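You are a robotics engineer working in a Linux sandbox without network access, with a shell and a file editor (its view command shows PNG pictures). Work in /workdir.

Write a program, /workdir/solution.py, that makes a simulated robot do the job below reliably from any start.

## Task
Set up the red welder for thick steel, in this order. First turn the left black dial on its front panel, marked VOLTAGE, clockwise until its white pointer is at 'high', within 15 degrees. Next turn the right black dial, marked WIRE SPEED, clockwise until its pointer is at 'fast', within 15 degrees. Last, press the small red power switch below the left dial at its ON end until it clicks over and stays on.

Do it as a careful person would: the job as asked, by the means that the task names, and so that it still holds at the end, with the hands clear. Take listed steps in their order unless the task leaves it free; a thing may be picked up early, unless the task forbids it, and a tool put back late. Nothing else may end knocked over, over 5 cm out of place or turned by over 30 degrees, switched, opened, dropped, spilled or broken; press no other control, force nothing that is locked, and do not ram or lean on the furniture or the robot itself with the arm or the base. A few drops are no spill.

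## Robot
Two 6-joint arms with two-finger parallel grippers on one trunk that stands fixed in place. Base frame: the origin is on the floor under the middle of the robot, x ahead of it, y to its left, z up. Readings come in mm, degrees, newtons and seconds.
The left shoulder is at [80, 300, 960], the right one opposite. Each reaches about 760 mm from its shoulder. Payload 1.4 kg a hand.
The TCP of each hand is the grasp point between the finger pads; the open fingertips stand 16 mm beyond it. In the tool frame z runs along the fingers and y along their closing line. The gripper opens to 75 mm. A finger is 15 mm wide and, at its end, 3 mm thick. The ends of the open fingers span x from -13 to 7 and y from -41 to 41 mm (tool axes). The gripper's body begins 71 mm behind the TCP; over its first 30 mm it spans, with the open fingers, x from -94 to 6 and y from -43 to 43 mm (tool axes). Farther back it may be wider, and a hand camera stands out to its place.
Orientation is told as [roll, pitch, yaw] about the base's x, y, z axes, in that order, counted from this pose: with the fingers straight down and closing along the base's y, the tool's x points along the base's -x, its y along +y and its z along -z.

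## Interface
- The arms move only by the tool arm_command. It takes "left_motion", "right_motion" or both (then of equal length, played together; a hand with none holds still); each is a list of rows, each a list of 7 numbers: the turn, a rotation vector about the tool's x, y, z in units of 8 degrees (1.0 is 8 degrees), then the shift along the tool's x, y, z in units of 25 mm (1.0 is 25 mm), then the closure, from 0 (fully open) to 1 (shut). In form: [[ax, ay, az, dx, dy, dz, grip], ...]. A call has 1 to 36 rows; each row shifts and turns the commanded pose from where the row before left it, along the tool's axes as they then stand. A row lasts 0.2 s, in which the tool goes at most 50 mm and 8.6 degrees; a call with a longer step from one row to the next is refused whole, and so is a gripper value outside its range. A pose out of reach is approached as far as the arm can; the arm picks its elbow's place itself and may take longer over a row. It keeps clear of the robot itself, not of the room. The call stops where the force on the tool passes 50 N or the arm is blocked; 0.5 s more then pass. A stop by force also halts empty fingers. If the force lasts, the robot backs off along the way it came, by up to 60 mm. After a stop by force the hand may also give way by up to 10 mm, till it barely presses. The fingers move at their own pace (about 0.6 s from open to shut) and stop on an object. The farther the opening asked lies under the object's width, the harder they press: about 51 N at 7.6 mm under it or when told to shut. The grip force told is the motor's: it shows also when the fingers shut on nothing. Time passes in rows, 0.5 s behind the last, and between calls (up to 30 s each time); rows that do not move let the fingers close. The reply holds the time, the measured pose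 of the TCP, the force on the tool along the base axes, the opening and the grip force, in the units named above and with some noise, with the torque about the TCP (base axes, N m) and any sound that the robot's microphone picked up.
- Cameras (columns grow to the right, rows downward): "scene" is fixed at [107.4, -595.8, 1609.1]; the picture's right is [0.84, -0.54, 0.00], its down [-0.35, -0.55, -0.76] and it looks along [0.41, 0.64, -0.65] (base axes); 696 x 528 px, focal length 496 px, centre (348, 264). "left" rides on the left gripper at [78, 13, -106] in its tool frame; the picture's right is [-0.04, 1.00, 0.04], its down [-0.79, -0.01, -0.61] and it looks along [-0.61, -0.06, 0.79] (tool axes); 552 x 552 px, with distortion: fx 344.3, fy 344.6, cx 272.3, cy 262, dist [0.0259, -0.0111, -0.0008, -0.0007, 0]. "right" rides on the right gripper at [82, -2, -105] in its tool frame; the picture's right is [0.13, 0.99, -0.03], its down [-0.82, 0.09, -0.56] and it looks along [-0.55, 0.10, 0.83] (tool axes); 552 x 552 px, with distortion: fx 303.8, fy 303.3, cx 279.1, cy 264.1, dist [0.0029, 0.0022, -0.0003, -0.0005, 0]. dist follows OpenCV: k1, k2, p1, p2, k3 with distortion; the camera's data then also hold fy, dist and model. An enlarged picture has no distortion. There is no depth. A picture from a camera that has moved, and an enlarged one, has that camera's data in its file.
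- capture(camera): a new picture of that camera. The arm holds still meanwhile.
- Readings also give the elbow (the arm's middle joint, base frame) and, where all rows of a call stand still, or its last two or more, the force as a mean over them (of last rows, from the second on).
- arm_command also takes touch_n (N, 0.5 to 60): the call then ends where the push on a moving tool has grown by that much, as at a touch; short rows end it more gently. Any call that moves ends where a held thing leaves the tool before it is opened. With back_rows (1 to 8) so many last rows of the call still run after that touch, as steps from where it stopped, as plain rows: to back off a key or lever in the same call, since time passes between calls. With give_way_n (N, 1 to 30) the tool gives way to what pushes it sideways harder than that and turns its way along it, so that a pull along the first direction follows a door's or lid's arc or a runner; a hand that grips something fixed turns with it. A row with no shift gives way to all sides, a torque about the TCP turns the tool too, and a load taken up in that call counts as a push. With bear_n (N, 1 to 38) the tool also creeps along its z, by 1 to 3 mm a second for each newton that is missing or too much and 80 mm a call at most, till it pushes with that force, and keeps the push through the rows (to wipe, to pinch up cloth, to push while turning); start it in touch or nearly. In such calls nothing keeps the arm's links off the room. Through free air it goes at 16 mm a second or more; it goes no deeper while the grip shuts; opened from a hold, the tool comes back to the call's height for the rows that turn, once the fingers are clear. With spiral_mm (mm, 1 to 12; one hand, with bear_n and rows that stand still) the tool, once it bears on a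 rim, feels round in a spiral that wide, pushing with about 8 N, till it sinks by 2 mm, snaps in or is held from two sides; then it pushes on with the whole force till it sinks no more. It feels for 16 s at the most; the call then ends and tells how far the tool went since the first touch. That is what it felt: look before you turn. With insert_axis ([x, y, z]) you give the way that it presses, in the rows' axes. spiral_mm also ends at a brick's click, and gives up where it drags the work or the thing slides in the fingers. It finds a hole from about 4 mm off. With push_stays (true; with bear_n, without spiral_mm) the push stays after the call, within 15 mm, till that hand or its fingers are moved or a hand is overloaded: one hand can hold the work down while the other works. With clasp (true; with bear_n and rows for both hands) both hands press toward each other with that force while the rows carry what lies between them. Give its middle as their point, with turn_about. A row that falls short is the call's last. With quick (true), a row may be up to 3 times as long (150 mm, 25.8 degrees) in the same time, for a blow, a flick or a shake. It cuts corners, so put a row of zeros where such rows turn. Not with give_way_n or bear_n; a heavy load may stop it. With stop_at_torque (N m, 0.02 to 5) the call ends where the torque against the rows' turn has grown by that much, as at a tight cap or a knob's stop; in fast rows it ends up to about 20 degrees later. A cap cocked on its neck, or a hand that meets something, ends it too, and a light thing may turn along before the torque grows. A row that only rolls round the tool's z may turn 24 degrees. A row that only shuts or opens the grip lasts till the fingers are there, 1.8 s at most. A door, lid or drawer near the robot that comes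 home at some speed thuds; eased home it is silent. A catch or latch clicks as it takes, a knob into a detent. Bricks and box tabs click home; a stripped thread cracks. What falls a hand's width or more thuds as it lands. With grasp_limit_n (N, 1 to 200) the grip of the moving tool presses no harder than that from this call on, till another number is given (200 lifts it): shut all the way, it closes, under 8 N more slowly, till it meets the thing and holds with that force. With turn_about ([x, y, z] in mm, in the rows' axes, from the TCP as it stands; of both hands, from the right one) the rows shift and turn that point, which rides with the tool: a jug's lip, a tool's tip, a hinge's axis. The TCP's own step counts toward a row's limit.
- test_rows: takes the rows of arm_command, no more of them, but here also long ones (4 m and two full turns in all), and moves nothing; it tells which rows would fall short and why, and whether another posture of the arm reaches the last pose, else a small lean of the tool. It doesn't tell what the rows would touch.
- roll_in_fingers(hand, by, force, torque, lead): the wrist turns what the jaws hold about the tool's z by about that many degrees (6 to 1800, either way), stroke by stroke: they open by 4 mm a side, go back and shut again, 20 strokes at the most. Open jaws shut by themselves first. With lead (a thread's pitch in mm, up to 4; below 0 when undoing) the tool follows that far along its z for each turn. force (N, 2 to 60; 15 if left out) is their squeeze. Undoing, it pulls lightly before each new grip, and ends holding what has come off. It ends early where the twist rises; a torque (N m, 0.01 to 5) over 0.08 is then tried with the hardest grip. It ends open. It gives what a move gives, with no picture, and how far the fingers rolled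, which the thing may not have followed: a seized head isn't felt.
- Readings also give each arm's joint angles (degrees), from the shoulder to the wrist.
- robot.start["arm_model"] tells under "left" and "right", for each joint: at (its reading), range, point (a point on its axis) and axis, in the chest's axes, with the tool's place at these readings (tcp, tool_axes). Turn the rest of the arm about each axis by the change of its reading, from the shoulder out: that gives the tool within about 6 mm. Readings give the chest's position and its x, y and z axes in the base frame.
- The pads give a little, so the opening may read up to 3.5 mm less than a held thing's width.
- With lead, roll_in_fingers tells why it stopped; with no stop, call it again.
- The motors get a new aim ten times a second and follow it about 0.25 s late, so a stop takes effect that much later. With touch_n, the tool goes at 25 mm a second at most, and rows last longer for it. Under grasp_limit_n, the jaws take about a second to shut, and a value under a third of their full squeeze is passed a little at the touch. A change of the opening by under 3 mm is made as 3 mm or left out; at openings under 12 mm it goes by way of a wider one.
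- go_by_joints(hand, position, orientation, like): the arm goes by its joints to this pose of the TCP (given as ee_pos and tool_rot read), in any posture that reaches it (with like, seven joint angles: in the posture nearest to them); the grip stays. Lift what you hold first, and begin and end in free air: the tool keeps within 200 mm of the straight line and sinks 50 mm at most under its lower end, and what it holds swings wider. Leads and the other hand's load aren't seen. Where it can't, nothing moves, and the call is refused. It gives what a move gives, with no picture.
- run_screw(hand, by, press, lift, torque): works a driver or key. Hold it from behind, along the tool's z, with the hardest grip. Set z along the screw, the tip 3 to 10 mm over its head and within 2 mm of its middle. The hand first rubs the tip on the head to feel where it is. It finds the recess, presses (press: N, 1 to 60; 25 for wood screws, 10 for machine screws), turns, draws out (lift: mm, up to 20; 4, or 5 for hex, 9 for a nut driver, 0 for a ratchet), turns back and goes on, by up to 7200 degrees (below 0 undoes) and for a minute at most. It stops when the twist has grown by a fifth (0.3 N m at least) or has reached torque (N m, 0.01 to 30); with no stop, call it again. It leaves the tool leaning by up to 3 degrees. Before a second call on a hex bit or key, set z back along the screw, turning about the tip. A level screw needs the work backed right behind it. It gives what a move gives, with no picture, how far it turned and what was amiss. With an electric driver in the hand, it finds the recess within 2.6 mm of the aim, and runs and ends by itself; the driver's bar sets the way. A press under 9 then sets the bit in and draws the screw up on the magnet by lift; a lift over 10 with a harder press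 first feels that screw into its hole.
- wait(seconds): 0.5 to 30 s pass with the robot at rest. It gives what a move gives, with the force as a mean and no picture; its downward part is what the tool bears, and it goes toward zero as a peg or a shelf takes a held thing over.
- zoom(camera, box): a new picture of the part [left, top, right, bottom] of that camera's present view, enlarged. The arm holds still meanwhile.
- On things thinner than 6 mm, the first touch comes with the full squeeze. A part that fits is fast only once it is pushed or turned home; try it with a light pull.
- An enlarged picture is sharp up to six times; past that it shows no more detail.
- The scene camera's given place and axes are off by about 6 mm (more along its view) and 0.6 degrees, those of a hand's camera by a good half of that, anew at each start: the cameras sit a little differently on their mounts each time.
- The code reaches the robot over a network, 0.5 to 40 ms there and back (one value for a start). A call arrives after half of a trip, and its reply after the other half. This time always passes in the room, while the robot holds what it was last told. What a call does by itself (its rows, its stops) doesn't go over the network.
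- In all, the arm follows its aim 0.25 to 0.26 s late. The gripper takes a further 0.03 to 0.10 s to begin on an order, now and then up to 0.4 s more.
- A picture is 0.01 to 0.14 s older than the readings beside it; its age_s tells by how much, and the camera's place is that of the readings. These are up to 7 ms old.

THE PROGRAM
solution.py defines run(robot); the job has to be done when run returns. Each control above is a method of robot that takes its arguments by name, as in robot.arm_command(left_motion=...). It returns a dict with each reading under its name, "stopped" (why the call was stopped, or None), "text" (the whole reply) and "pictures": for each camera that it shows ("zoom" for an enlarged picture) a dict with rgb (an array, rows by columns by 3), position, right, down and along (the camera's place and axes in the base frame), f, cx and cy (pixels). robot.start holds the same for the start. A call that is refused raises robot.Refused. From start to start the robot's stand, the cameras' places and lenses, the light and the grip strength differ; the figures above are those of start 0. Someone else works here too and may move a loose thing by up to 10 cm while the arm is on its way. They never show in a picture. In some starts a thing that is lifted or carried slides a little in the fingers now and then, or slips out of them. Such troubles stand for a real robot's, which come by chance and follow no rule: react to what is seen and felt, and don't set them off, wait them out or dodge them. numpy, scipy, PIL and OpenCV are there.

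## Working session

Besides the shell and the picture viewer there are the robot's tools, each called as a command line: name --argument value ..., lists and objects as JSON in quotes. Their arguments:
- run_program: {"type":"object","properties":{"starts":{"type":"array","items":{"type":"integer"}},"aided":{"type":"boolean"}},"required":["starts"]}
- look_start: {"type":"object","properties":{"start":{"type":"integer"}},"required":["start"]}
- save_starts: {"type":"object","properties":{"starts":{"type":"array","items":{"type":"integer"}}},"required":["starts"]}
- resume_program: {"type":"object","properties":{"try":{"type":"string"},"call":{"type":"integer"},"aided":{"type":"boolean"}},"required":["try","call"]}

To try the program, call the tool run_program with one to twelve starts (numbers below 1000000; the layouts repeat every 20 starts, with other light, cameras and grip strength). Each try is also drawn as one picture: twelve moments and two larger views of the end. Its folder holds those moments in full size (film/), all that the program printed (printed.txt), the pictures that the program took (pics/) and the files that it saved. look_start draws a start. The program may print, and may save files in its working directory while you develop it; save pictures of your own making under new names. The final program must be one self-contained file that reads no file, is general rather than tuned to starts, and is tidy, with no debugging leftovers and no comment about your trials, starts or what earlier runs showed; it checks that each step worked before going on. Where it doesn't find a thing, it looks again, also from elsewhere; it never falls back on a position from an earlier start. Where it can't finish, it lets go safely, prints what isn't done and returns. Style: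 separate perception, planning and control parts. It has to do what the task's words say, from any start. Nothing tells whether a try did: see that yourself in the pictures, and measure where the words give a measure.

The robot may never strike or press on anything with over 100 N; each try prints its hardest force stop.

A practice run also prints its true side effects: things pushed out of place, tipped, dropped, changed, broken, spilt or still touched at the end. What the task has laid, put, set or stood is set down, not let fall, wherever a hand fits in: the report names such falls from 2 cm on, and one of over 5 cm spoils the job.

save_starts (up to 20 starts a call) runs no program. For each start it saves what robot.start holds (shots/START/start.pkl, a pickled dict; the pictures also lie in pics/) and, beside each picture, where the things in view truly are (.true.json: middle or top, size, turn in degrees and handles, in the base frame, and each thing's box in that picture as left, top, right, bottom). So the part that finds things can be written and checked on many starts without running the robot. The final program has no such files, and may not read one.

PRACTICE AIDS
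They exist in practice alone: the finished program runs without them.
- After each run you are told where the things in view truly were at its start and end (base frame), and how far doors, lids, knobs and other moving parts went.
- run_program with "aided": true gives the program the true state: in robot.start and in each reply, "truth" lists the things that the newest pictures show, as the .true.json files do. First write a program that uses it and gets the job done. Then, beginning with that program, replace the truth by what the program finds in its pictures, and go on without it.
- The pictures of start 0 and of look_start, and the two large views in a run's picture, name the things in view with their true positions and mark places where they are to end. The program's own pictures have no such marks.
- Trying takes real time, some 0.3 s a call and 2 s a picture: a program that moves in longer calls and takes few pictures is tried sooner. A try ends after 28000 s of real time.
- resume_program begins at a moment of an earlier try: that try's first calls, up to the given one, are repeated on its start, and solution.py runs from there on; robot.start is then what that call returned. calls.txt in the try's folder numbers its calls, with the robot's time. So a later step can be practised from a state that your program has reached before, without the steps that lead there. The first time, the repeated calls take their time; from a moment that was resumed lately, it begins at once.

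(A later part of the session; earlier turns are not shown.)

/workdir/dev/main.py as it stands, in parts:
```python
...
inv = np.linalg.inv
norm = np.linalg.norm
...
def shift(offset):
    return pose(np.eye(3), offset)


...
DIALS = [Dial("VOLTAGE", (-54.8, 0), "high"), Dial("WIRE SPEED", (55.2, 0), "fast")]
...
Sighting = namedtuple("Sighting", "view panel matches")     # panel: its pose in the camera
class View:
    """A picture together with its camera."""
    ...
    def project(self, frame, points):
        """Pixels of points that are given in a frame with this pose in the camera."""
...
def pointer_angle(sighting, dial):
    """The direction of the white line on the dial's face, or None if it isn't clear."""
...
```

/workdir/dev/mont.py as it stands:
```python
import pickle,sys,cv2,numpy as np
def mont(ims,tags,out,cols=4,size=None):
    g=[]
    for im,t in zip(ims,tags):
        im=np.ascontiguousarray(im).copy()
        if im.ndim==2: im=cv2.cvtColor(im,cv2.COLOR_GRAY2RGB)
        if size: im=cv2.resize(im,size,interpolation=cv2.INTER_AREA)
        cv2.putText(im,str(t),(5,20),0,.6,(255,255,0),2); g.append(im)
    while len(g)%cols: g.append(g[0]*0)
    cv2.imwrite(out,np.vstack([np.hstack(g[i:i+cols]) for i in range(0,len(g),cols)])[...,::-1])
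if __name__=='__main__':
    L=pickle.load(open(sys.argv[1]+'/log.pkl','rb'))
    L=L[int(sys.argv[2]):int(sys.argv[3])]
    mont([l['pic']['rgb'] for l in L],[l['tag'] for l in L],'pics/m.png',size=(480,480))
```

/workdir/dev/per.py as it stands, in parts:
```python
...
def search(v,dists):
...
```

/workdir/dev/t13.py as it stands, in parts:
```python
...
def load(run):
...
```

View /workdir/runs/007_start15/film.png

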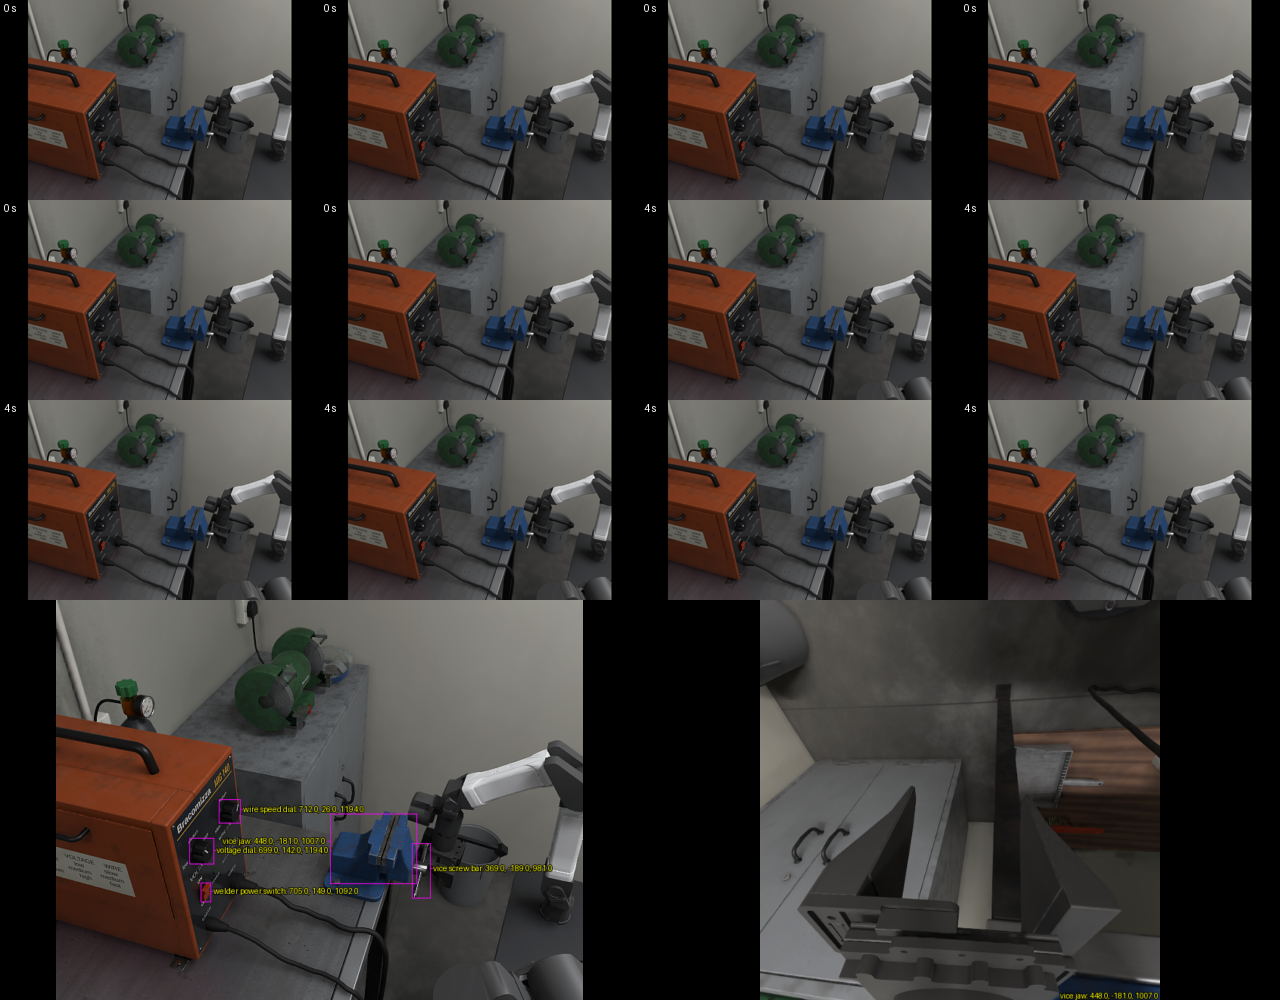

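```bash
cd /workdir && ls shots/15 shots/15/pics; cat shots/15/pics/*scene.true.json | head -c 1500; echo; python3 - <<'E'
import cv2,numpy as np,sys,pickle
sys.path.insert(0,'dev')
from main import *
from mont import mont
ims=[];tags=[]
for i in (15,35,12,32,10,30,5,25,8,28,18,38):
    s=pickle.load(open(f'shots/{i}/start.pkl','rb'))
    v=View(s['pictures']['scene'])
    c=v.project(inv(v.pose),np.array(s['right_ee_pos'])+[50,40,80])
    M=np.array([[2.6,0,210-2.6*c[0]],[0,2.6,210-2.6*c[1]]])
    ims.append(np.clip(cv2.warpAffine(v.rgb,M,(420,420),flags=cv2.INTER_CUBIC)*1.7,0,255).astype(np.uint8));tags.append(i)
mont(ims,tags,'/tmp/a.png',4)
E
```

```text
shots/15:
pics
start.pkl

shots/15/pics:
000_left.json
000_left.png
000_left.true.json
000_right.json
000_right.png
000_right.true.json
000_scene.json
000_scene.png
000_scene.true.json
{"time_s": 0.0, "things": [{"name": "voltage dial", "centre": [699.0, 142.0, 1194.0], "handles": [[698.0, 142.0, 1194.0]], "moves": "turns", "axis": [0.99, 0.11, 0.0], "pivot": [713.0, 144.0, 1194.0], "now": -30.0, "shut_open": [-90.0, 90.0], "box": [176, 314, 208, 348]}, {"name": "wire speed dial", "centre": [712.0, 26.0, 1194.0], "handles": [[711.0, 26.0, 1194.0]], "moves": "turns", "axis": [0.99, 0.11, 0.0], "pivot": [726.0, 27.0, 1194.0], "now": 40.0, "shut_open": [-120.0, 120.0], "box": [215, 263, 243, 294]}, {"name": "welder power switch", "centre": [705.0, 149.0, 1092.0], "handles": [[702.0, 148.0, 1091.0]], "moves": "turns", "axis": [-0.11, 0.99, 0.0], "pivot": [709.0, 149.0, 1092.0], "now": -12.0, "shut_open": [-12.0, 12.0], "box": [191, 373, 204, 398]}, {"name": "vice screw bar", "centre": [369.0, -189.0, 981.0], "handles": [[367.0, -190.0, 981.0]], "moves": "turns", "axis": [0.99, 0.11, 0.0], "pivot": [386.0, -187.0, 981.0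], "now": -0.0, "shut_open": [0.0, 200.0], "box": [470, 321, 494, 393]}, {"name": "vice jaw", "centre": [448.0, -181.0, 1007.0], "moves": "slides", "axis": [-0.99, -0.11, 0.0], "now": -0.0, "shut_open": [0.0, 85.0], "box": [362, 282, 476, 374]}, {"name": "magnetic earth clamp", "centre": [568.0, 375.0, 968.0], "size": [60.0, 73.0, 70.0], "yaw": -84.0, "tilt": 0, "foot_top_z": [933.0, 1003.0]}, {"name": "earth lead", "centre": [402.0, 236.0, 725.0], "corners": [[670.0, 145.0, 996.0], [532.0, 371.0, 955.0], [346.0, 344.0, 771.0], [373.0, 138.0, 846.
```

View /tmp/a.png

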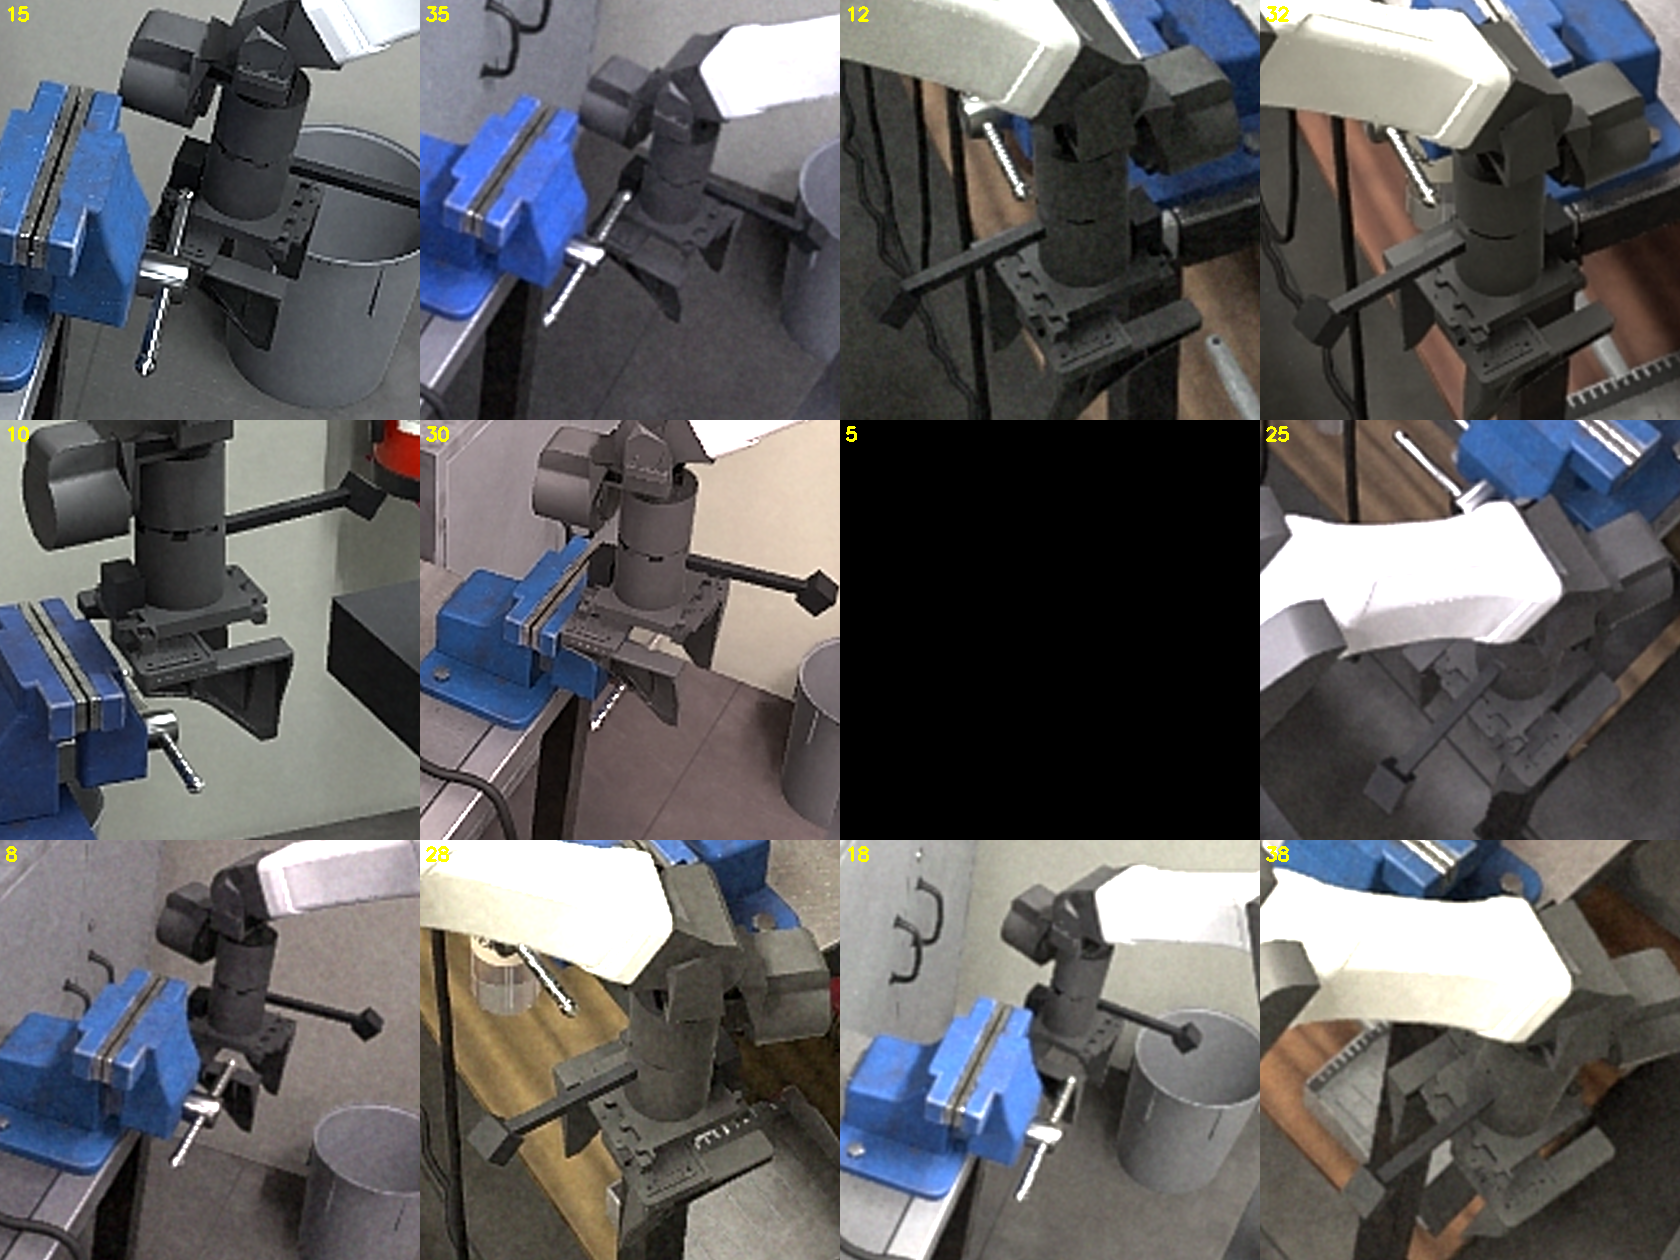

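```bash
cd /workdir && sed -n '16,400p' runs/007_start5/log.txt | sed -E "s/'(volt|wire|weld)': //g; s/set_dial\///; s/turn_dial\///; s/ dq \[[^]]*\]//; s/ cpu.*//; s/ +/ /g" | cut -c1-170 | awk 'NR<=62 || NR>=185'
```

```text
 PLAN l VOLTAGE 120.6 cost 21.11 start 42 sweep 20 lean -35 depth 9.0
 PLAN r VOLTAGE 120.6 None
16 30.6 approach/go/travel l tip [-52.9 -12.6 -73.9] lag [ 3.6 0.4 -11.8] 0.4 F [5.2, -2.6, 2.1] Mx -0.03 op 75.0 0.0 el 64.6 
17 31.9 approach/slide l tip [-53.6 2.9 -52. ] lag [ 3.9 0.4 -7.5] 0.2 F [-12.9, 6.6, -1.3] Mx -0.05 op 75.0 0.0 el 57.0 
18 LOOK l 12 s 1.060 mnt [-4.2 4.3 4.9] corr [-0.1 -0.1 -0.5] ptr [-30.8, None] lamp None {-30.0, 40.0, -12.0}
19 33.5 approach/slide l tip [-51.4 -1.5 -29.6] lag [ 3.9 2.4 -8. ] -0.3 F [-8.2, 4.1, -0.9] Mx 0.04 op 75.0 0.1 el 37.8 
20 34.5 approach/slide l tip [-53.1 -1.9 -18.6] lag [ 4.2 2.4 -8.7] -0.5 F [-8.5, 1.4, -0.1] Mx 0.02 op 75.0 0.1 el 23.9 
21 36.0 set_grip l tip [-55.7 -4.8 -18.1] lag [ 3.6 -0.3 -11.7] -0.4 F [0.5, -1.1, 0.8] Mx -0.1 op 40.6 52.0 el 23.4 
22 38.3 roll_on l tip [-52.7 -4.7 -18.9] lag [ 0.3 0.1 -3.7] 1.3 F [12.0, -5.1, 2.9] Mx -0.15 op 40.6 52.1 el 24.9 
23 39.0 relax l tip [-52.7 -4.4 -18.8] lag [-0.2 -0.1 0.5] 0.5 F [17.4, -6.3, 5.1] Mx 0.01 op 40.6 52.4 el 25.3 
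24 40.3 set_grip l tip [-52.8 -2.4 -18.6] lag [-0.4 -0.1 2.6] 0.5 F [8.7, -3.0, 1.4] Mx -0.06 op 75.0 0.2 el 25.6 {'heard': 'click'}
25 41.8 withdraw l tip [-52.9 3.8 -52.7] lag [-3.1 -0.2 6.3] 0.1 F [11.0, -4.9, 2.0] Mx 0.05 op 75.0 0.0 el 56.7 
26 LOOK l 15 s 1.055 mnt [-4.8 4.1 4.5] corr [-1. 0.9 0.6] ptr [-0.0, 39.6] lamp False {0.2, 40.0, -12.0}
 PLAN l VOLTAGE 90.2 cost 18.30 start 47 sweep 15 lean -40 depth 12.0
 PLAN r VOLTAGE 90.2 None
27 43.5 approach/go/travel l tip [-51.7 7.2 -64.9] lag [-3.2 1. 9. ] -0.7 F [7.3, -3.3, -0.1] Mx 0.11 op 75.0 0.1 el 64.6 
28 44.6 approach/slide l tip [-52.1 -16.1 -56.9] lag [ 4.8 1.9 -5.6] -0.6 F [-9.7, 3.8, -0.4] Mx 0.09 op 75.0 0.0 el 56.1 
29 LOOK l 10 s 1.056 mnt [-4.8 4.1 5.4] corr [ 1. -0.8 -0.9] ptr [0.3, 39.6] lamp None {0.2, 40.0, -12.0}
30 46.5 approach/slide l tip [-51.9 -2.9 -26.6] lag [ 3.8 2.6 -7.2] -0.4 F [-15.2, 6.1, -1.8] Mx -0.04 op 75.0 0.1 el 37.1 
31 47.4 approach/slide l tip [-53.6 -1.6 -15.8] lag [ 3.6 1.7 -7.2] -0.6 F [-10.6, 4.2, -1.3] Mx -0.03 op 75.0 0.1 el 23.0 
32 48.9 set_grip l tip [-56.6 -3.7 -15.2] lag [ 3. -1.4 -9.3] -0.5 F [-4.5, 1.8, -0.1] Mx -0.04 op 39.3 52.6 el 22.4 
33 50.6 roll_on l tip [-54.2 -4.7 -16.6] lag [ 0.7 -1.8 -3.3] 1.1 F [14.0, -4.1, 2.8] Mx -0.17 op 39.3 52.4 el 24.2 
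34 51.3 relax l tip [-54.9 -4.2 -16.1] lag [-0.5 -0.8 0.5] 0.2 F [14.5, -4.3, 2.8] Mx -0.04 op 39.3 52.0 el 24.4 
35 52.6 set_grip l tip [-54.8 -4.3 -16.2] lag [-0.4 -0.7 0.4] -0.1 F [3.2, -1.5, 0.4] Mx -0.04 op 75.0 0.0 el 24.4 
36 54.4 withdraw l tip [-53.7 6. -51.9] lag [-4.1 1. 10.5] 0.2 F [9.5, -3.9, 0.9] Mx -0.02 op 75.0 0.1 el 57.7 
37 LOOK l 15 s 1.053 mnt [-5.2 4. 5.3] corr [-1.3 0.7 0.8] ptr [-0.4, 40.1] lamp False {-0.3, 40.0, -12.0}
 PLAN l VOLTAGE 90.6 cost 19.39 start 41 sweep 23 lean -35 depth 9.0
 PLAN r VOLTAGE 90.6 None
38 56.5 approach/go/travel l tip [-52.7 9.3 -66.8] lag [-3.9 0.6 10.8] -0.7 F [3.6, -2.2, 1.7] Mx 0.05 op 75.0 0.0 el 64.2 
39 57.6 approach/slide l tip [-52.6 -17.5 -60. ] lag [ 4.6 1.7 -5.5] -0.2 F [-14.2, 7.4, -3.0] Mx -0.01 op 75.0 0.0 el 55.8 
40 LOOK l 9 s 1.053 mnt [-5.3 3.9 5.6] corr [ 1.1 -0.6 -1.2] ptr [-0.3, 40.4] lamp None {-0.3, 40.0, -12.0}
41 59.5 approach/slide l tip [-53. -1.7 -30.9] lag [ 5.6 2.5 -6. ] -0.2 F [-13.8, 6.7, -1.6] Mx -0.02 op 75.0 0.1 el 39.3 
42 60.5 approach/slide l tip [-55.4 -2.6 -17.5] lag [ 4.7 0.4 -7.5] -0.4 F [-9.1, 4.1, -1.3] Mx 0.01 op 75.0 0.1 el 23.5 
43 61.2 approach/slide l tip [-53.8 -2.3 -18.2] lag [ 4.4 -0.1 -8.4] -0.5 F [-2.5, 1.0, 1.0] Mx 0.06 op 75.0 0.1 el 23.5 
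44 62.7 set_grip l tip [-55.3 -3.4 -17.7] lag [ 3.8 -1.6 -9.4] 0.0 F [2.5, -1.3, 2.3] Mx 0.04 op 40.3 51.9 el 23.2 
45 64.6 roll_on l tip [-54.1 -3.1 -17.7] lag [-1.2 -1.4 -1.8] 1.4 F [9.0, -2.4, 2.3] Mx -0.23 op 40.3 51.9 el 25.8 
46 65.3 relax l tip [-54.3 -3.5 -17.5] lag [-0.3 -0.2 -0.3] 0.5 F [16.5, -6.7, 2.2] Mx -0.06 op 40.3 51.6 el 26.4 
47 66.7 set_grip l tip [-54.6 -1.1 -16.9] lag [-0.9 -0.5 2.1] 0.5 F [6.2, -2.7, 0.9] Mx -0.09 op 75.0 0.1 el 26.6 
48 68.4 withdraw l tip [-53.4 7.9 -52.7] lag [-3.4 1.2 9.2] 0.1 F [9.7, -3.6, 0.8] Mx 0.01 op 75.0 0.1 el 57.7 
49 LOOK l 15 s 1.051 mnt [-5.4 3.8 5.8] corr [-1.4 0.6 0.7] ptr [18.9, 39.3] lamp False {18.3, 40.0, -12.0}
 PLAN l VOLTAGE 71.3 cost 18.48 start 41 sweep 24 lean -35 depth 9.0
 PLAN r VOLTAGE 71.3 None
50 70.5 approach/go/travel l tip [-53.3 3.7 -68.3] lag [-2.4 0.1 5.2] -0.4 F [-1.2, 1.5, 0.3] Mx 0.13 op 75.0 0.0 el 63.7 
51 71.7 approach/slide l tip [-52.3 -13.4 -59. ] lag [ 5.1 1.3 -7. ] -0.4 F [-7.9, 3.3, -1.0] Mx 0.0 op 75.0 0.0 el 55.4 
52 LOOK l 9 s 1.051 mnt [-5.5 3.7 5.9] corr [ 1.3 -0.5 -0.8] ptr [18.8, 40.4] lamp None {18.3, 40.0, -12.0}
53 73.7 approach/slide l tip [-53.3 -0.7 -29.3] lag [ 4.3 1.4 -6.6] -0.3 F [-11.7, 5.1, -1.7] Mx 0.0 op 75.0 0.2 el 38.7 
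54 74.7 approach/slide l tip [-53.6 -4.2 -17.8] lag [ 3.7 1.1 -9.6] -0.4 F [1.1, -1.1, 0.5] Mx 0.04 op 75.0 0.1 el 21.7 
55 75.4 approach/slide l tip [-51.7 19.4 -13. ] lag [-1.8 2.9 11.8] -0.6 F [6.6, -3.7, -0.1] Mx 0.03 op 75.0 0.0 el 26.2 
56 76.5 approach/slide l tip [-53.1 2.6 -17. ] lag [-3.5 3.6 15.7] -0.2 F [-1.5, 0.2, -2.8] Mx -0.04 op 75.0 0.0 el 25.0 
57 78.2 withdraw l tip [-52.8 10.5 -51.4] lag [-4.8 0.2 8. ] 0.2 F [8.3, -3.4, 0.1] Mx -0.02 op 75.0 0.0 el 56.4 
58 LOOK l 11 s 1.048 mnt [-5.8 3.7 6.1] corr [-1.3 0.3 1.2] ptr [17.7, None] lamp None {17.4, 40.0, -12.0}
 PLAN l VOLTAGE 72.4 cost 18.42 start 40 sweep 24 lean -35 depth 9.0
 PLAN r VOLTAGE 72.4 None
59 79.6 approach/go/travel l tip [-52.3 6.6 -67.3] lag [-3.7 1. 8.1] 0.2 F [9.1, -4.4, 0.5] Mx -0.01 op 75.0 0.1 el 63.8 
60 80.8 approach/slide l tip [-53.2 -18.7 -60.9] lag [ 5.5 1.3 -9.4] 0.2 F [-7.7, 2.7, -0.6] Mx -0.09 op 75.0 0.1 el 56.0 
61 LOOK l 9 s 1.048 mnt [-5.9 3.7 6.2] corr [ 1.4 -0.5 -1.1] ptr [17.9, 40.4] lamp None {17.4, 40.0, -12.0}
62 82.8 approach/slide l tip [-53.3 0.5 -29.8] lag [ 5.3 1.9 -8.1] -0.2 F [-15.1, 6.5, -2.2] Mx -0.03 op 75.0 0.0 el 39.3 
63 83.8 approach/slide l tip [-54.8 -2.6 -17.8] lag [ 4.7 0.5 -9.5] -0.2 F [-9.6, 4.9, -1.2] Mx -0.02 op 75.0 0.1 el 24.0 
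64 85.3 set_grip l tip [-56.3 -4.6 -17.6] lag [ 4.4 -1.1 -11.3] 0.2 F [0.2, -0.2, 0.7] Mx -0.06 op 39.3 52.0 el 22.8 
65 87.2 roll_on l tip [-53.9 -3.6 -18. ] lag [-0.8 -1.1 -2.4] 1.1 F [14.7, -6.1, 2.4] Mx -0.17 op 39.0 50.5 el 26.1 
66 88.0 relax l tip [-53.9 -2.9 -17.6] lag [-0.6 0. 1. ] 0.6 F [9.9, -3.9, 2.3] Mx -0.12 op 39.0 50.9 el 26.8 
67 89.3 set_grip l tip [-54. 2.9 -16.2] lag [-2. -0.1 6.8] 0.3 F [5.7, -2.4, 0.6] Mx -0.1 op 75.0 0.1 el 27.7 
172 231.1 set_grip r tip [ 56.4 -0.8 -11.5] lag [ 0.1 -0.5 0.2] 0.1 F [3.2, 2.1, 0.7] Mx 0.0 op 75.0 0.1 el 45.4 
173 232.8 withdraw r tip [ 58.5 9.7 -51.6] lag [-4.7 2.3 10.7] 0.2 F [10.7, 4.3, 2.0] Mx -0.08 op 75.0 0.1 el 69.5 
174 LOOK r 7 s 1.045 mnt [-1.4 -4.6 0.1] corr [1.1 1.4 0.8] ptr [92.5, 116.2] lamp None {90.0, 115.5, -12.0}
175 LOOK r 7 s 1.041 mnt [-1.7 -4.6 0.1] corr [0.8 1.1 0.5] ptr [92.6, 116.2] lamp None {90.0, 115.5, -12.0}
176 235.9 observe/go/travel r tip [ -4.1 57.8 -115.8] lag [-4.2 3.2 9.1] 0.2 F [6.6, 2.2, 0.9] Mx 0.0 op 75.0 0.0 el 52.3 
177 LOOK r 17 s 1.043 mnt [-1.6 -4.7 -0.3] corr [1.6 0.1 0.4] ptr [91.1, None] lamp False {90.0, 115.5, -12.0}
 PLAN press l ('5.57', array([ 3.9, -3.9, -89.9]))
 PLAN press r ('6.11', array([-11.8, 3.9, 90.1]))
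178 238.0 park/go/travel r tip [ -1.8 62.9 -197.9] lag [-4.4 1.4 6. ] 0.4 F [1.3, -0.3, -2.1] Mx -0.04 op 75.0 0.0 el 81.2 
179 241.3 employ/park/travel r tip [ 246.3 -24.1 -406. ] lag [-2.6 0.5 1.7] -0.3 F [0.8, 2.7, -2.4] Mx 0.07 op 75.0 0.1 el 73.1 
180 242.9 switch_on/set_grip l tip [-332.4 -35.2 -407.4] lag [ 0.1 0.7 -0.3] -0.6 F [0.5, -0.3, -0.3] Mx 0.02 op 0.0 37.1 el 72.1 
181 247.4 approach/go/travel l tip [-61.7 81.6 -73.5] lag [ 1.8 -2.3 -4.7] -0.5 F [-1.8, 1.6, 1.3] Mx 0.13 op 0.0 37.5 el 75.7 
182 248.5 switch_on/approach/slide l tip [-55.6 85.7 -55.7] lag [ 5. 2. -5.2] -0.6 F [-1.4, -0.2, -1.1] Mx 0.04 op 0.0 37.4 el 67.8 
183 LOOK l 8 s 1.045 mnt [-5.6 3.5 6.4] corr [ 2.1 -0.2 -0.6] ptr [91.6, None] lamp False {90.0, 115.5, -12.0}
184 251.2 switch_on/approach/slide l tip [-59.1 86.7 -29.6] lag [ 4.4 2.4 -4.2] -0.9 F [-8.4, 3.8, -1.1] Mx 0.01 op 0.0 38.3 el 56.9 
185 252.1 switch_on/approach/slide l tip [-59.7 86.2 -18.5] lag [ 4.3 2. -3.6] -0.7 F [-10.0, 4.6, 0.0] Mx 0.02 op 0.0 37.7 el 50.2 
186 252.8 switch_on/push_till_click l tip [-60. 85.8 -17. ] lag [ 4.2 1.7 -4. ] -0.7 F [-7.7, 3.6, -1.3] Mx 0.01 op 0.0 37.5 el 49.5 
187 253.5 switch_on/push_till_click l tip [-59.6 85.9 -15.7] lag [ 4.3 2.2 -4. ] -0.7 F [-13.5, 5.8, -1.9] Mx 0.01 op 0.0 37.0 el 48.3 
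188 254.2 switch_on/push_till_click l tip [-59.8 86.2 -14.4] lag [ 4.5 2. -3.6] -0.7 F [-8.4, 3.3, -0.4] Mx 0.04 op 0.0 37.4 el 47.6 
189 254.9 switch_on/push_till_click l tip [-59.4 85.9 -13.3] lag [ 4.9 2.3 -3.9] -0.7 F [-8.2, 2.8, -1.2] Mx 0.05 op 0.0 37.0 el 46.7 
190 255.7 switch_on/push_till_click l tip [-59.6 85.4 -12.2] lag [ 5.2 2.2 -4.5] -0.7 F [-8.8, 4.1, 0.2] Mx -0.01 op 0.0 37.8 el 45.8 
191 256.4 switch_on/push_till_click l tip [-59.4 84.4 -11.2] lag [ 5.6 2.3 -5.4] -0.7 F [-7.1, 3.0, -0.6] Mx 0.01 op 0.0 37.9 el 44.9 
192 257.1 switch_on/push_till_click l tip [-59.5 83.8 -9.9] lag [ 5.8 2.1 -6.1] -0.6 F [-8.8, 2.4, -0.8] Mx 0.03 op 0.0 37.6 el 44.0 {'heard': 'click'}
193 259.0 switch_on/withdraw l tip [-60.3 96.5 -52.4] lag [-4. -0.9 12.8] -0.8 F [10.2, -3.7, 0.2] Mx -0.01 op 0.0 37.8 el 69.1 
194 LOOK l 7 s 1.044 mnt [-5.7 3.5 6.8] corr [-0.1 0.2 0.9] ptr [91.9, None] lamp True {90.0, 115.5, 11.9}
195 261.6 let_go/park/set_grip l tip [-62.4 98.1 -51.2] lag [-3.9 -0.9 13.8] -0.9 F [6.4, -2.5, 0.0] Mx 0.04 op 75.0 0.1 el 69.3 
196 263.1 park/go/travel l tip [ -62. 106.9 -135. ] lag [-2.4 0.3 8.9] -0.6 F [5.1, -2.2, -2.7] Mx 0.04 op 75.0 0.1 el 98.6 
197 267.4 let_go/park/travel l tip [-327.5 -33.5 -402.4] lag [-3.9 1.8 2.4] -0.2 F [-0.5, -2.5, -4.5] Mx 0.0 op 75.0 0.1 el 72.4 
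```

```bash
cd /workdir && cat > dev/summ.py <<'E'
import sys,re,glob,pickle,numpy as np
np.set_printoptions(precision=1,suppress=True,linewidth=200)
for d in sorted(glob.glob(f'runs/{sys.argv[1]}_*'),key=lambda s:int(s.split('start')[1])):
    try: T=open(d+'/log.txt').read().splitlines()
    except FileNotFoundError: continue
    L=pickle.load(open(d+'/log.pkl','rb'))
    M=[l for l in L if l['kind']=='move']; K=[l for l in L if l['kind']=='look']
    grips=[(m['hand'][0],m['reply'][m['hand']+'_opening']) for m in M if m['who'].endswith('turn_dial/set_grip') and m['rows'][0][6]==1]
    appr=sum(1 for m in M if m['who'].endswith('approach/go/travel'))
    F=max((np.linalg.norm(m['reply'][m['hand']+'_contact_force']),m['n'],m['who'].split('/')[-1]) for m in M)
    push=[t for t in T if 'push_till' in t]
    err=[]
    for t in T:
        m=re.search(r"ptr \[(.*), (.*)\] lamp (\w+) \{(.*)\}",t)
        if m:
            tr=eval('{'+m[4]+'}')
            for v,k in ((m[1],'volt'),(m[2],'wire')):
                if v!='None' and k in tr: err.append(float(v)-tr[k])
            if m[3]!='None' and 'weld' in tr and (m[3]=='True')!=(tr['weld']>0): print('LAMP WRONG',t)
    print(d[5:],'grips',' '.join(f'{h}{o:.0f}' for h,o in grips),'| approaches',appr,'| looks',len(K),'failed',sum(k['panel'] is None for k in K),'| Fmax %.0f@%d %s'%F,'| ptr err',err and '%.1f..%.1f'%(min(err),max(err)),'| pushes',len(push),push and re.search(r'tip (\[[^]]*\])',push[-1])[1],push and [re.search(r'F \[([^,]*)',p)[1] for p in push[-3:]], push and 'click' in push[-1])
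    for m in M:
        r=m['reply']
        if r['stopped'] or 'reach' in r['text']: print('    ',m['n'],m['who'],r['text'].splitlines()[-1][:170])
E
python3 dev/summ.py 007
```

```text
007_start2 grips l35 r36 | approaches 3 | looks 25 failed 0 | Fmax 13@22 slide | ptr err -0.6..2.1 | pushes 6 [-61.5  84.6  -9.6] ['-6.3', '-11.2', '-6.0'] True
     7 survey/go/travel chest axes: [[1.0, 0.0, 0.0], [0.0, 1.0, 0.0], [0.0, 0.0, 1.0]]
007_start5 grips l41 l39 l40 l39 l41 l40 l40 l39 r41 r40 | approaches 14 | looks 46 failed 2 | Fmax 28@77 relax | ptr err -1.1..2.6 | pushes 7 [-59.5  83.8  -9.9] ['-8.8', '-7.1', '-8.8'] True
     157 set_dial/turn_dial/roll_on stopped in row 17 (right hand): the torque grew by the amount asked; the commanded pose is now the measured one
007_start8 grips l41 l39 r41 | approaches 4 | looks 26 failed 3 | Fmax 15@77 slide | ptr err -0.7..1.8 | pushes 8 [-59.   83.1  -8.8] ['-10.2', '-10.8', '-7.7'] True
007_start9 grips l36 l37 r37 | approaches 4 | looks 26 failed 0 | Fmax 15@35 roll_on | ptr err -0.7..1.8 | pushes 7 [-61.8  85.7 -11.3] ['-6.5', '-10.9', '-8.6'] True
     24 set_dial/turn_dial/roll_on stopped in row 3 (left hand): the torque grew by the amount asked; the commanded pose is now the measured one
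007_start11 grips l39 l38 r39 | approaches 5 | looks 30 failed 5 | Fmax 17@32 slide | ptr err -0.8..2.1 | pushes 5 [-58.4  83.8 -10.3] ['-9.5', '-9.2', '-7.8'] True
007_start13 grips l35 r35 r35 | approaches 4 | looks 26 failed 1 | Fmax 11@32 travel | ptr err -0.7..1.8 | pushes 6 [-59.6  81.7 -10.1] ['-8.8', '-9.9', '-4.4'] True
     54 set_dial/turn_dial/roll_on stopped in row 4 (right hand): the torque grew by the amount asked; the commanded pose is now the measured one
007_start15 grips  | approaches 0 | looks 0 failed 0 | Fmax 3@1 rise | ptr err [] | pushes 0 [] [] []
     2 find_welder/rise stopped in row 5 (right hand): the force on the tool passed its limit at 60 N (the readings are from after the stop); the commanded pose is now the measured one
007_start18 grips l40 l40 r41 | approaches 5 | looks 29 failed 4 | Fmax 15@71 slide | ptr err -103.9..1.9 | pushes 8 [-60.1  84.5  -8.2] ['-4.0', '-8.2', '-6.9'] True
     22 set_dial/turn_dial/roll_on stopped in row 8 (left hand): the torque grew by the amount asked; the commanded pose is now the measured one
```

```bash
cd /workdir && cat > dev/show.sh <<'E'
#!/bin/bash
# show.sh run first last
awk -v a=$2 -v b=$3 '{ if ($1 ~ /^[0-9]+$/) n=$1+0; if (n>=a && n<=b) print }' runs/$1/log.txt | sed -E "s/'(volt|wire|weld)': //g; s/set_dial\///; s/turn_dial\///; s/ dq \[[^]]*\]//; s/ mnt \[[^]]*\]//; s/ cpu.*//; s/ +/ /g" | cut -c1-175
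E
chmod +x dev/show.sh; dev/show.sh 007_start18 15 52; grep -n LOOK runs/007_start18/log.txt | sed -E "s/ s .*ptr/ ptr/; s/ cpu.*//" | tail -17
```

```text
15 LOOK l 14 s 1.057 corr [ 0.2 -0.4 -0.5] ptr [-30.3, 41.2] lamp False {-30.0, 40.0, -12.0}
 PLAN l VOLTAGE 120.5 cost 1.49 start -88 sweep 120 lean -10 depth 15.7
 PLAN r VOLTAGE 120.5 cost 11.81 start -68 sweep 30 lean -35 depth 12.0
16 31.7 approach/go/travel l tip [-48.6 5.8 -61.5] lag [-1.4 4.9 5.9] -1.0 F [4.4, -3.5, 2.1] Mx 0.09 op 75.0 0.0 el 80.0 
17 32.8 approach/slide l tip [-59.5 -11.8 -47.6] lag [ 4.4 -1. -6.2] 0.1 F [-1.8, -0.1, -2.2] Mx -0.03 op 75.0 0.0 el 75.3 
18 LOOK l None s 1.057 corr [ 0.2 -0.4 -0.5] ptr None lamp None {-30.0, 40.0, -12.0}
19 35.6 approach/slide l tip [-50.7 0.3 -21.8] lag [ 4.6 1.6 -6.2] 0.6 F [-7.3, 3.2, -2.2] Mx -0.03 op 75.0 0.1 el 67.0 
20 36.6 approach/slide l tip [-54.4 -1.2 -10.7] lag [ 5.4 0.5 -7.8] 0.7 F [-7.6, 3.8, -3.9] Mx -0.05 op 75.0 0.2 el 62.4 
21 37.9 set_grip l tip [-53.8 1.2 -9.5] lag [ 3.8 1.1 -5.5] 0.2 F [-4.2, 2.3, -0.5] Mx 0.08 op 39.6 50.9 el 61.8 
22 40.4 roll_on l tip [-52.4 0.9 -10.8] lag [ 0.4 6.1 -6.9] 97.9 F [1.5, -0.1, 0.2] Mx -0.14 op 39.6 51.0 el 62.4 {'stopped': 'stopped in row 8 (left hand): the torque grew by
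23 41.1 relax l tip [-52.3 0.8 -10.7] lag [ 0. -0. -0.1] 0.0 F [0.5, -0.9, 0.3] Mx -0.04 op 39.6 51.3 el 62.4 
24 42.5 set_grip l tip [-52.5 0.8 -10.6] lag [-0.1 -0.2 -0.1] 0.0 F [-0.5, 0.3, 0.8] Mx 0.06 op 74.6 0.0 el 62.4 {'heard': 'click'}
25 44.2 withdraw l tip [-50.4 8.1 -52.1] lag [-4.3 1.8 7.6] -0.2 F [8.5, -4.3, 3.4] Mx 0.01 op 74.6 0.2 el 78.0 
26 LOOK l None s 1.057 corr [ 0.2 -0.4 -0.5] ptr None lamp None {0.2, 40.0, -12.0}
27 49.0 observe/go/travel l tip [ -25.4 -0.5 -117.8] lag [ 0.3 -2.4 -4.8] 1.1 F [-5.2, 4.0, -4.8] Mx -0.13 op 74.6 0.1 el 51.1 
28 LOOK l 16 s 1.056 corr [-1.7 0.5 0.6] ptr [1.0, 41.3] lamp False {0.2, 40.0, -12.0}
 PLAN l VOLTAGE 89.2 cost 1.26 start -60 sweep 89 lean -10 depth 15.7
 PLAN r VOLTAGE 89.2 cost 10.37 start -65 sweep 30 lean -35 depth 12.0
29 52.9 approach/go/travel l tip [-48.7 8.2 -59.8] lag [-3.2 4.8 7.5] -0.7 F [9.0, -5.1, 3.9] Mx 0.12 op 74.6 0.0 el 80.0 
30 54.0 approach/slide l tip [-60.1 -12.7 -49.1] lag [ 4.1 -1.4 -6.2] 0.4 F [-6.5, 3.2, -3.4] Mx -0.01 op 74.6 0.1 el 75.5 
31 LOOK l None s 1.056 corr [-1.7 0.5 0.6] ptr None lamp None {0.2, 40.0, -12.0}
32 57.0 approach/slide l tip [-52.2 1.6 -21.3] lag [ 3.8 0.2 -5.7] 0.6 F [-11.9, 4.9, -4.6] Mx -0.03 op 74.6 0.0 el 66.9 
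33 57.9 approach/slide l tip [-52.7 0.7 -10. ] lag [ 3.6 1. -6. ] 0.6 F [-10.7, 4.1, -4.9] Mx -0.03 op 74.6 0.0 el 62.0 
34 59.5 set_grip l tip [-53.1 3.9 -9.4] lag [ 2.8 0.7 -2.8] -0.1 F [-6.2, 1.8, 1.2] Mx 0.02 op 39.8 50.9 el 61.9 
35 64.8 roll_on l tip [-56.4 3.7 -10.3] lag [ 0.3 -0.9 2.5] 0.3 F [3.0, -1.7, 0.3] Mx 0.02 op 39.8 51.3 el 59.6 {'heard': 'click'}
36 65.5 relax l tip [-56.3 4.2 -10.3] lag [-0.1 0.3 0.5] 0.1 F [-0.2, 1.0, -0.3] Mx -0.01 op 39.8 51.6 el 59.5 
37 66.9 set_grip l tip [-56.5 4.2 -10.2] lag [-0.2 -0. 0.5] 0.1 F [-2.9, -0.1, -0.6] Mx 0.03 op 74.9 0.0 el 59.5 
38 68.6 withdraw l tip [-54.3 11.5 -51. ] lag [-5.6 2. 7.5] -0.1 F [6.7, -2.9, 1.4] Mx -0.04 op 74.9 0.0 el 75.2 
39 LOOK l 12 s 1.050 corr [-1.1 0.3 0.7] ptr [91.7, None] lamp False {90.0, 40.0, -12.0}
40 LOOK l 12 s 1.048 corr [-0.7 0.2 0.5] ptr [91.7, None] lamp False {90.0, 40.0, -12.0}
41 71.6 observe/go/travel l tip [ 27.1 -0.6 -157. ] lag [ 0.2 -2.3 -4.8] 0.4 F [1.7, -1.6, 1.7] Mx -0.03 op 74.9 0.1 el 44.6 
42 LOOK l 17 s 1.051 corr [0. 0. 0.] ptr [91.3, 41.1] lamp False {90.0, 40.0, -12.0}
 PLAN l WIRE SPEED 76.0 cost 5.55 start 31 sweep 38 lean -30 depth 15.6
 PLAN r WIRE SPEED 76.0 cost 1.95 start -33 sweep 76 lean -15 depth 15.7
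43 73.5 park/go/travel l tip [ 29.7 2.7 -241.2] lag [-2.3 2.3 3.6] -0.6 F [5.0, -5.6, 6.1] Mx 0.13 op 74.9 0.0 el 63.9 
44 76.9 employ/park/travel l tip [-283.7 -1. -330.3] lag [-2.5 1.6 -2.9] 0.3 F [0.9, -1.7, 3.5] Mx -0.03 op 74.9 0.1 el 72.3 
45 79.2 employ/spot/travel r tip [ 182. -8.4 -337.4] lag [-7.5 1.9 4.3] -0.3 F [0.8, -1.7, -1.6] Mx -0.02 op 75.0 0.2 el 66.9 
46 LOOK r 20 s 1.000 corr [0. 0. 0.] ptr [90.9, 41.9] lamp False {90.0, 40.0, -12.0}
47 82.7 survey/go/travel r tip [ 39.5 -20. -214. ] lag [-2.4 3.9 3.7] 0.1 F [-5.8, -5.3, -7.6] Mx 0.01 op 75.0 0.1 el 54.6 
48 LOOK r 19 s 1.059 corr [0. 0. 0.] ptr [91.1, 41.4] lamp False {90.0, 40.0, -12.0}
49 85.6 survey/go/travel r tip [ 6.2 -11.1 -238.4] lag [-3.2 4.7 3.5] -0.1 F [0.8, 0.6, 1.3] Mx -0.05 op 75.0 0.0 el 47.5 
50 LOOK r 19 s 1.058 corr [0. 0. 0.] ptr [91.1, 41.1] lamp False {90.0, 40.0, -12.0}
51 87.7 survey/go/travel r tip [ 12.3 -6.2 -122.8] lag [-5.7 -1.2 11.5] -0.3 F [4.4, 5.3, 3.9] Mx 0.0 op 75.0 0.0 el 66.7 
52 LOOK r 10 s 1.068 corr [-0.4 -0.1 -0.1] ptr [91.1, 41.3] lamp None {90.0, 40.0, -12.0}
44:40  LOOK l 12 ptr [91.7, None] lamp False {'volt': 90.0, 'wire': 40.0, 'weld': -12.0}
46:42  LOOK l 17 ptr [91.3, 41.1] lamp False {'volt': 90.0, 'wire': 40.0, 'weld': -12.0}
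52:46  LOOK r 20 ptr [90.9, 41.9] lamp False {'volt': 90.0, 'wire': 40.0, 'weld': -12.0}
54:48  LOOK r 19 ptr [91.1, 41.4] lamp False {'volt': 90.0, 'wire': 40.0, 'weld': -12.0}
56:50  LOOK r 19 ptr [91.1, 41.1] lamp False {'volt': 90.0, 'wire': 40.0, 'weld': -12.0}
58:52  LOOK r 10 ptr [91.1, 41.3] lamp None {'volt': 90.0, 'wire': 40.0, 'weld': -12.0}
60:54  LOOK r 21 ptr [91.0, 40.5] lamp False {'volt': 90.0, 'wire': 40.0, 'weld': -12.0}
62:56  LOOK r 13 ptr [91.2, 41.2] lamp None {'volt': 90.0, 'wire': 40.0, 'weld': -12.0}
64:58  LOOK r 12 ptr [90.8, 41.2] lamp None {'volt': 90.0, 'wire': 40.0, 'weld': -12.0}
69:61  LOOK r 10 ptr [91.5, 41.3] lamp False {'volt': 90.0, 'wire': 40.0, 'weld': -12.0}
75:67  LOOK r 13 ptr [None, 41.4] lamp False {'volt': 90.0, 'wire': 40.0, 'weld': -12.0}
80:70  LOOK r 7 ptr [91.3, 41.2] lamp None {'volt': 90.0, 'wire': 40.0, 'weld': -12.0}
89:79  LOOK r None ptr None lamp None {'volt': 90.0, 'wire': 114.9, 'weld': -12.0}
91:81  LOOK r 17 ptr [91.4, 115.5] lamp False {'volt': 90.0, 'wire': 114.9, 'weld': -12.0}
92:82  LOOK r 17 ptr [91.5, 115.6] lamp False {'volt': 90.0, 'wire': 114.9, 'weld': -12.0}
100:88  LOOK l 12 ptr [None, 116.0] lamp False {'volt': 90.0, 'wire': 114.9, 'weld': -12.0}
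112:100  LOOK l 11 ptr [-13.9, 116.0] lamp True {'volt': 90.0, 'wire': 114.9, 'weld': 12.0}
```

```bash
cd /workdir && cat > dev/data.py <<'E'
import sys, pickle, glob, json, numpy as np, cv2
sys.path.insert(0,'dev')
from main import *
from mont import mont
from PIL import Image
np.set_printoptions(precision=2,suppress=True,linewidth=200)
def looks(pattern):
    for run in sorted(glob.glob(f'runs/{pattern}')):
        try: L=[l for l in pickle.load(open(run+'/log.pkl','rb')) if l['kind']=='look']
        except FileNotFoundError: continue
        F=sorted(glob.glob(run+'/pics/*.png'))[3:]
        if len(F)!=len(L): print('skip',run,len(F),len(L)); continue
        for l,f in zip(L,F):
            j=json.load(open(f[:-4]+'.json')); j['rgb']=np.array(Image.open(f).convert('RGB'))
            l['view']=View(j); l['tag']=f"{run.split('start')[1]}:{l['n']}"; l['run']=run
            yield l
E
cat > dev/t15.py <<'E'
from data import *
ims=[];tags=[]
for l in looks('007_*'):
    if l['panel'] is None: ims.append(l['view'].rgb.astype(np.uint8)[::-1,::-1]);tags.append(l['tag']+' none');continue
    s=Sighting(l['view'],l['panel'],None)
    for d,k in zip(DIALS,('volt','wire')):
        a=pointer_angle(s,d)
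        if a is not None and k in l['truth'] and abs(a-l['truth'][k])>4:
            im=l['view'].rgb.astype(np.uint8)
            face=l['panel']@shift([*d.centre,-24])
            t=np.radians(np.arange(0,360,15))
            for p in l['view'].project(face,np.c_[17*np.cos(t),17*np.sin(t),0*t]): cv2.circle(im,tuple(int(round(x)) for x in p),1,(0,255,0),-1)
            ims.insert(0,im[::-1,::-1]);tags.insert(0,f"{l['tag']} {k} {a:.0f} true {l['truth'][k]}")
mont(ims[:12],tags[:12],'/tmp/a.png',4,(420,420))
E
PYTHONPATH=dev python3 dev/t15.py
```

```text
Traceback (most recent call last):
  File "/workdir/dev/t15.py", line 1, in <module>
    from data import *
  File "/workdir/dev/data.py", line 1, in <module>
    import sys, pickle, glob, json, numpy as np, cv2
ModuleNotFoundError: No module named 'cv2'
```

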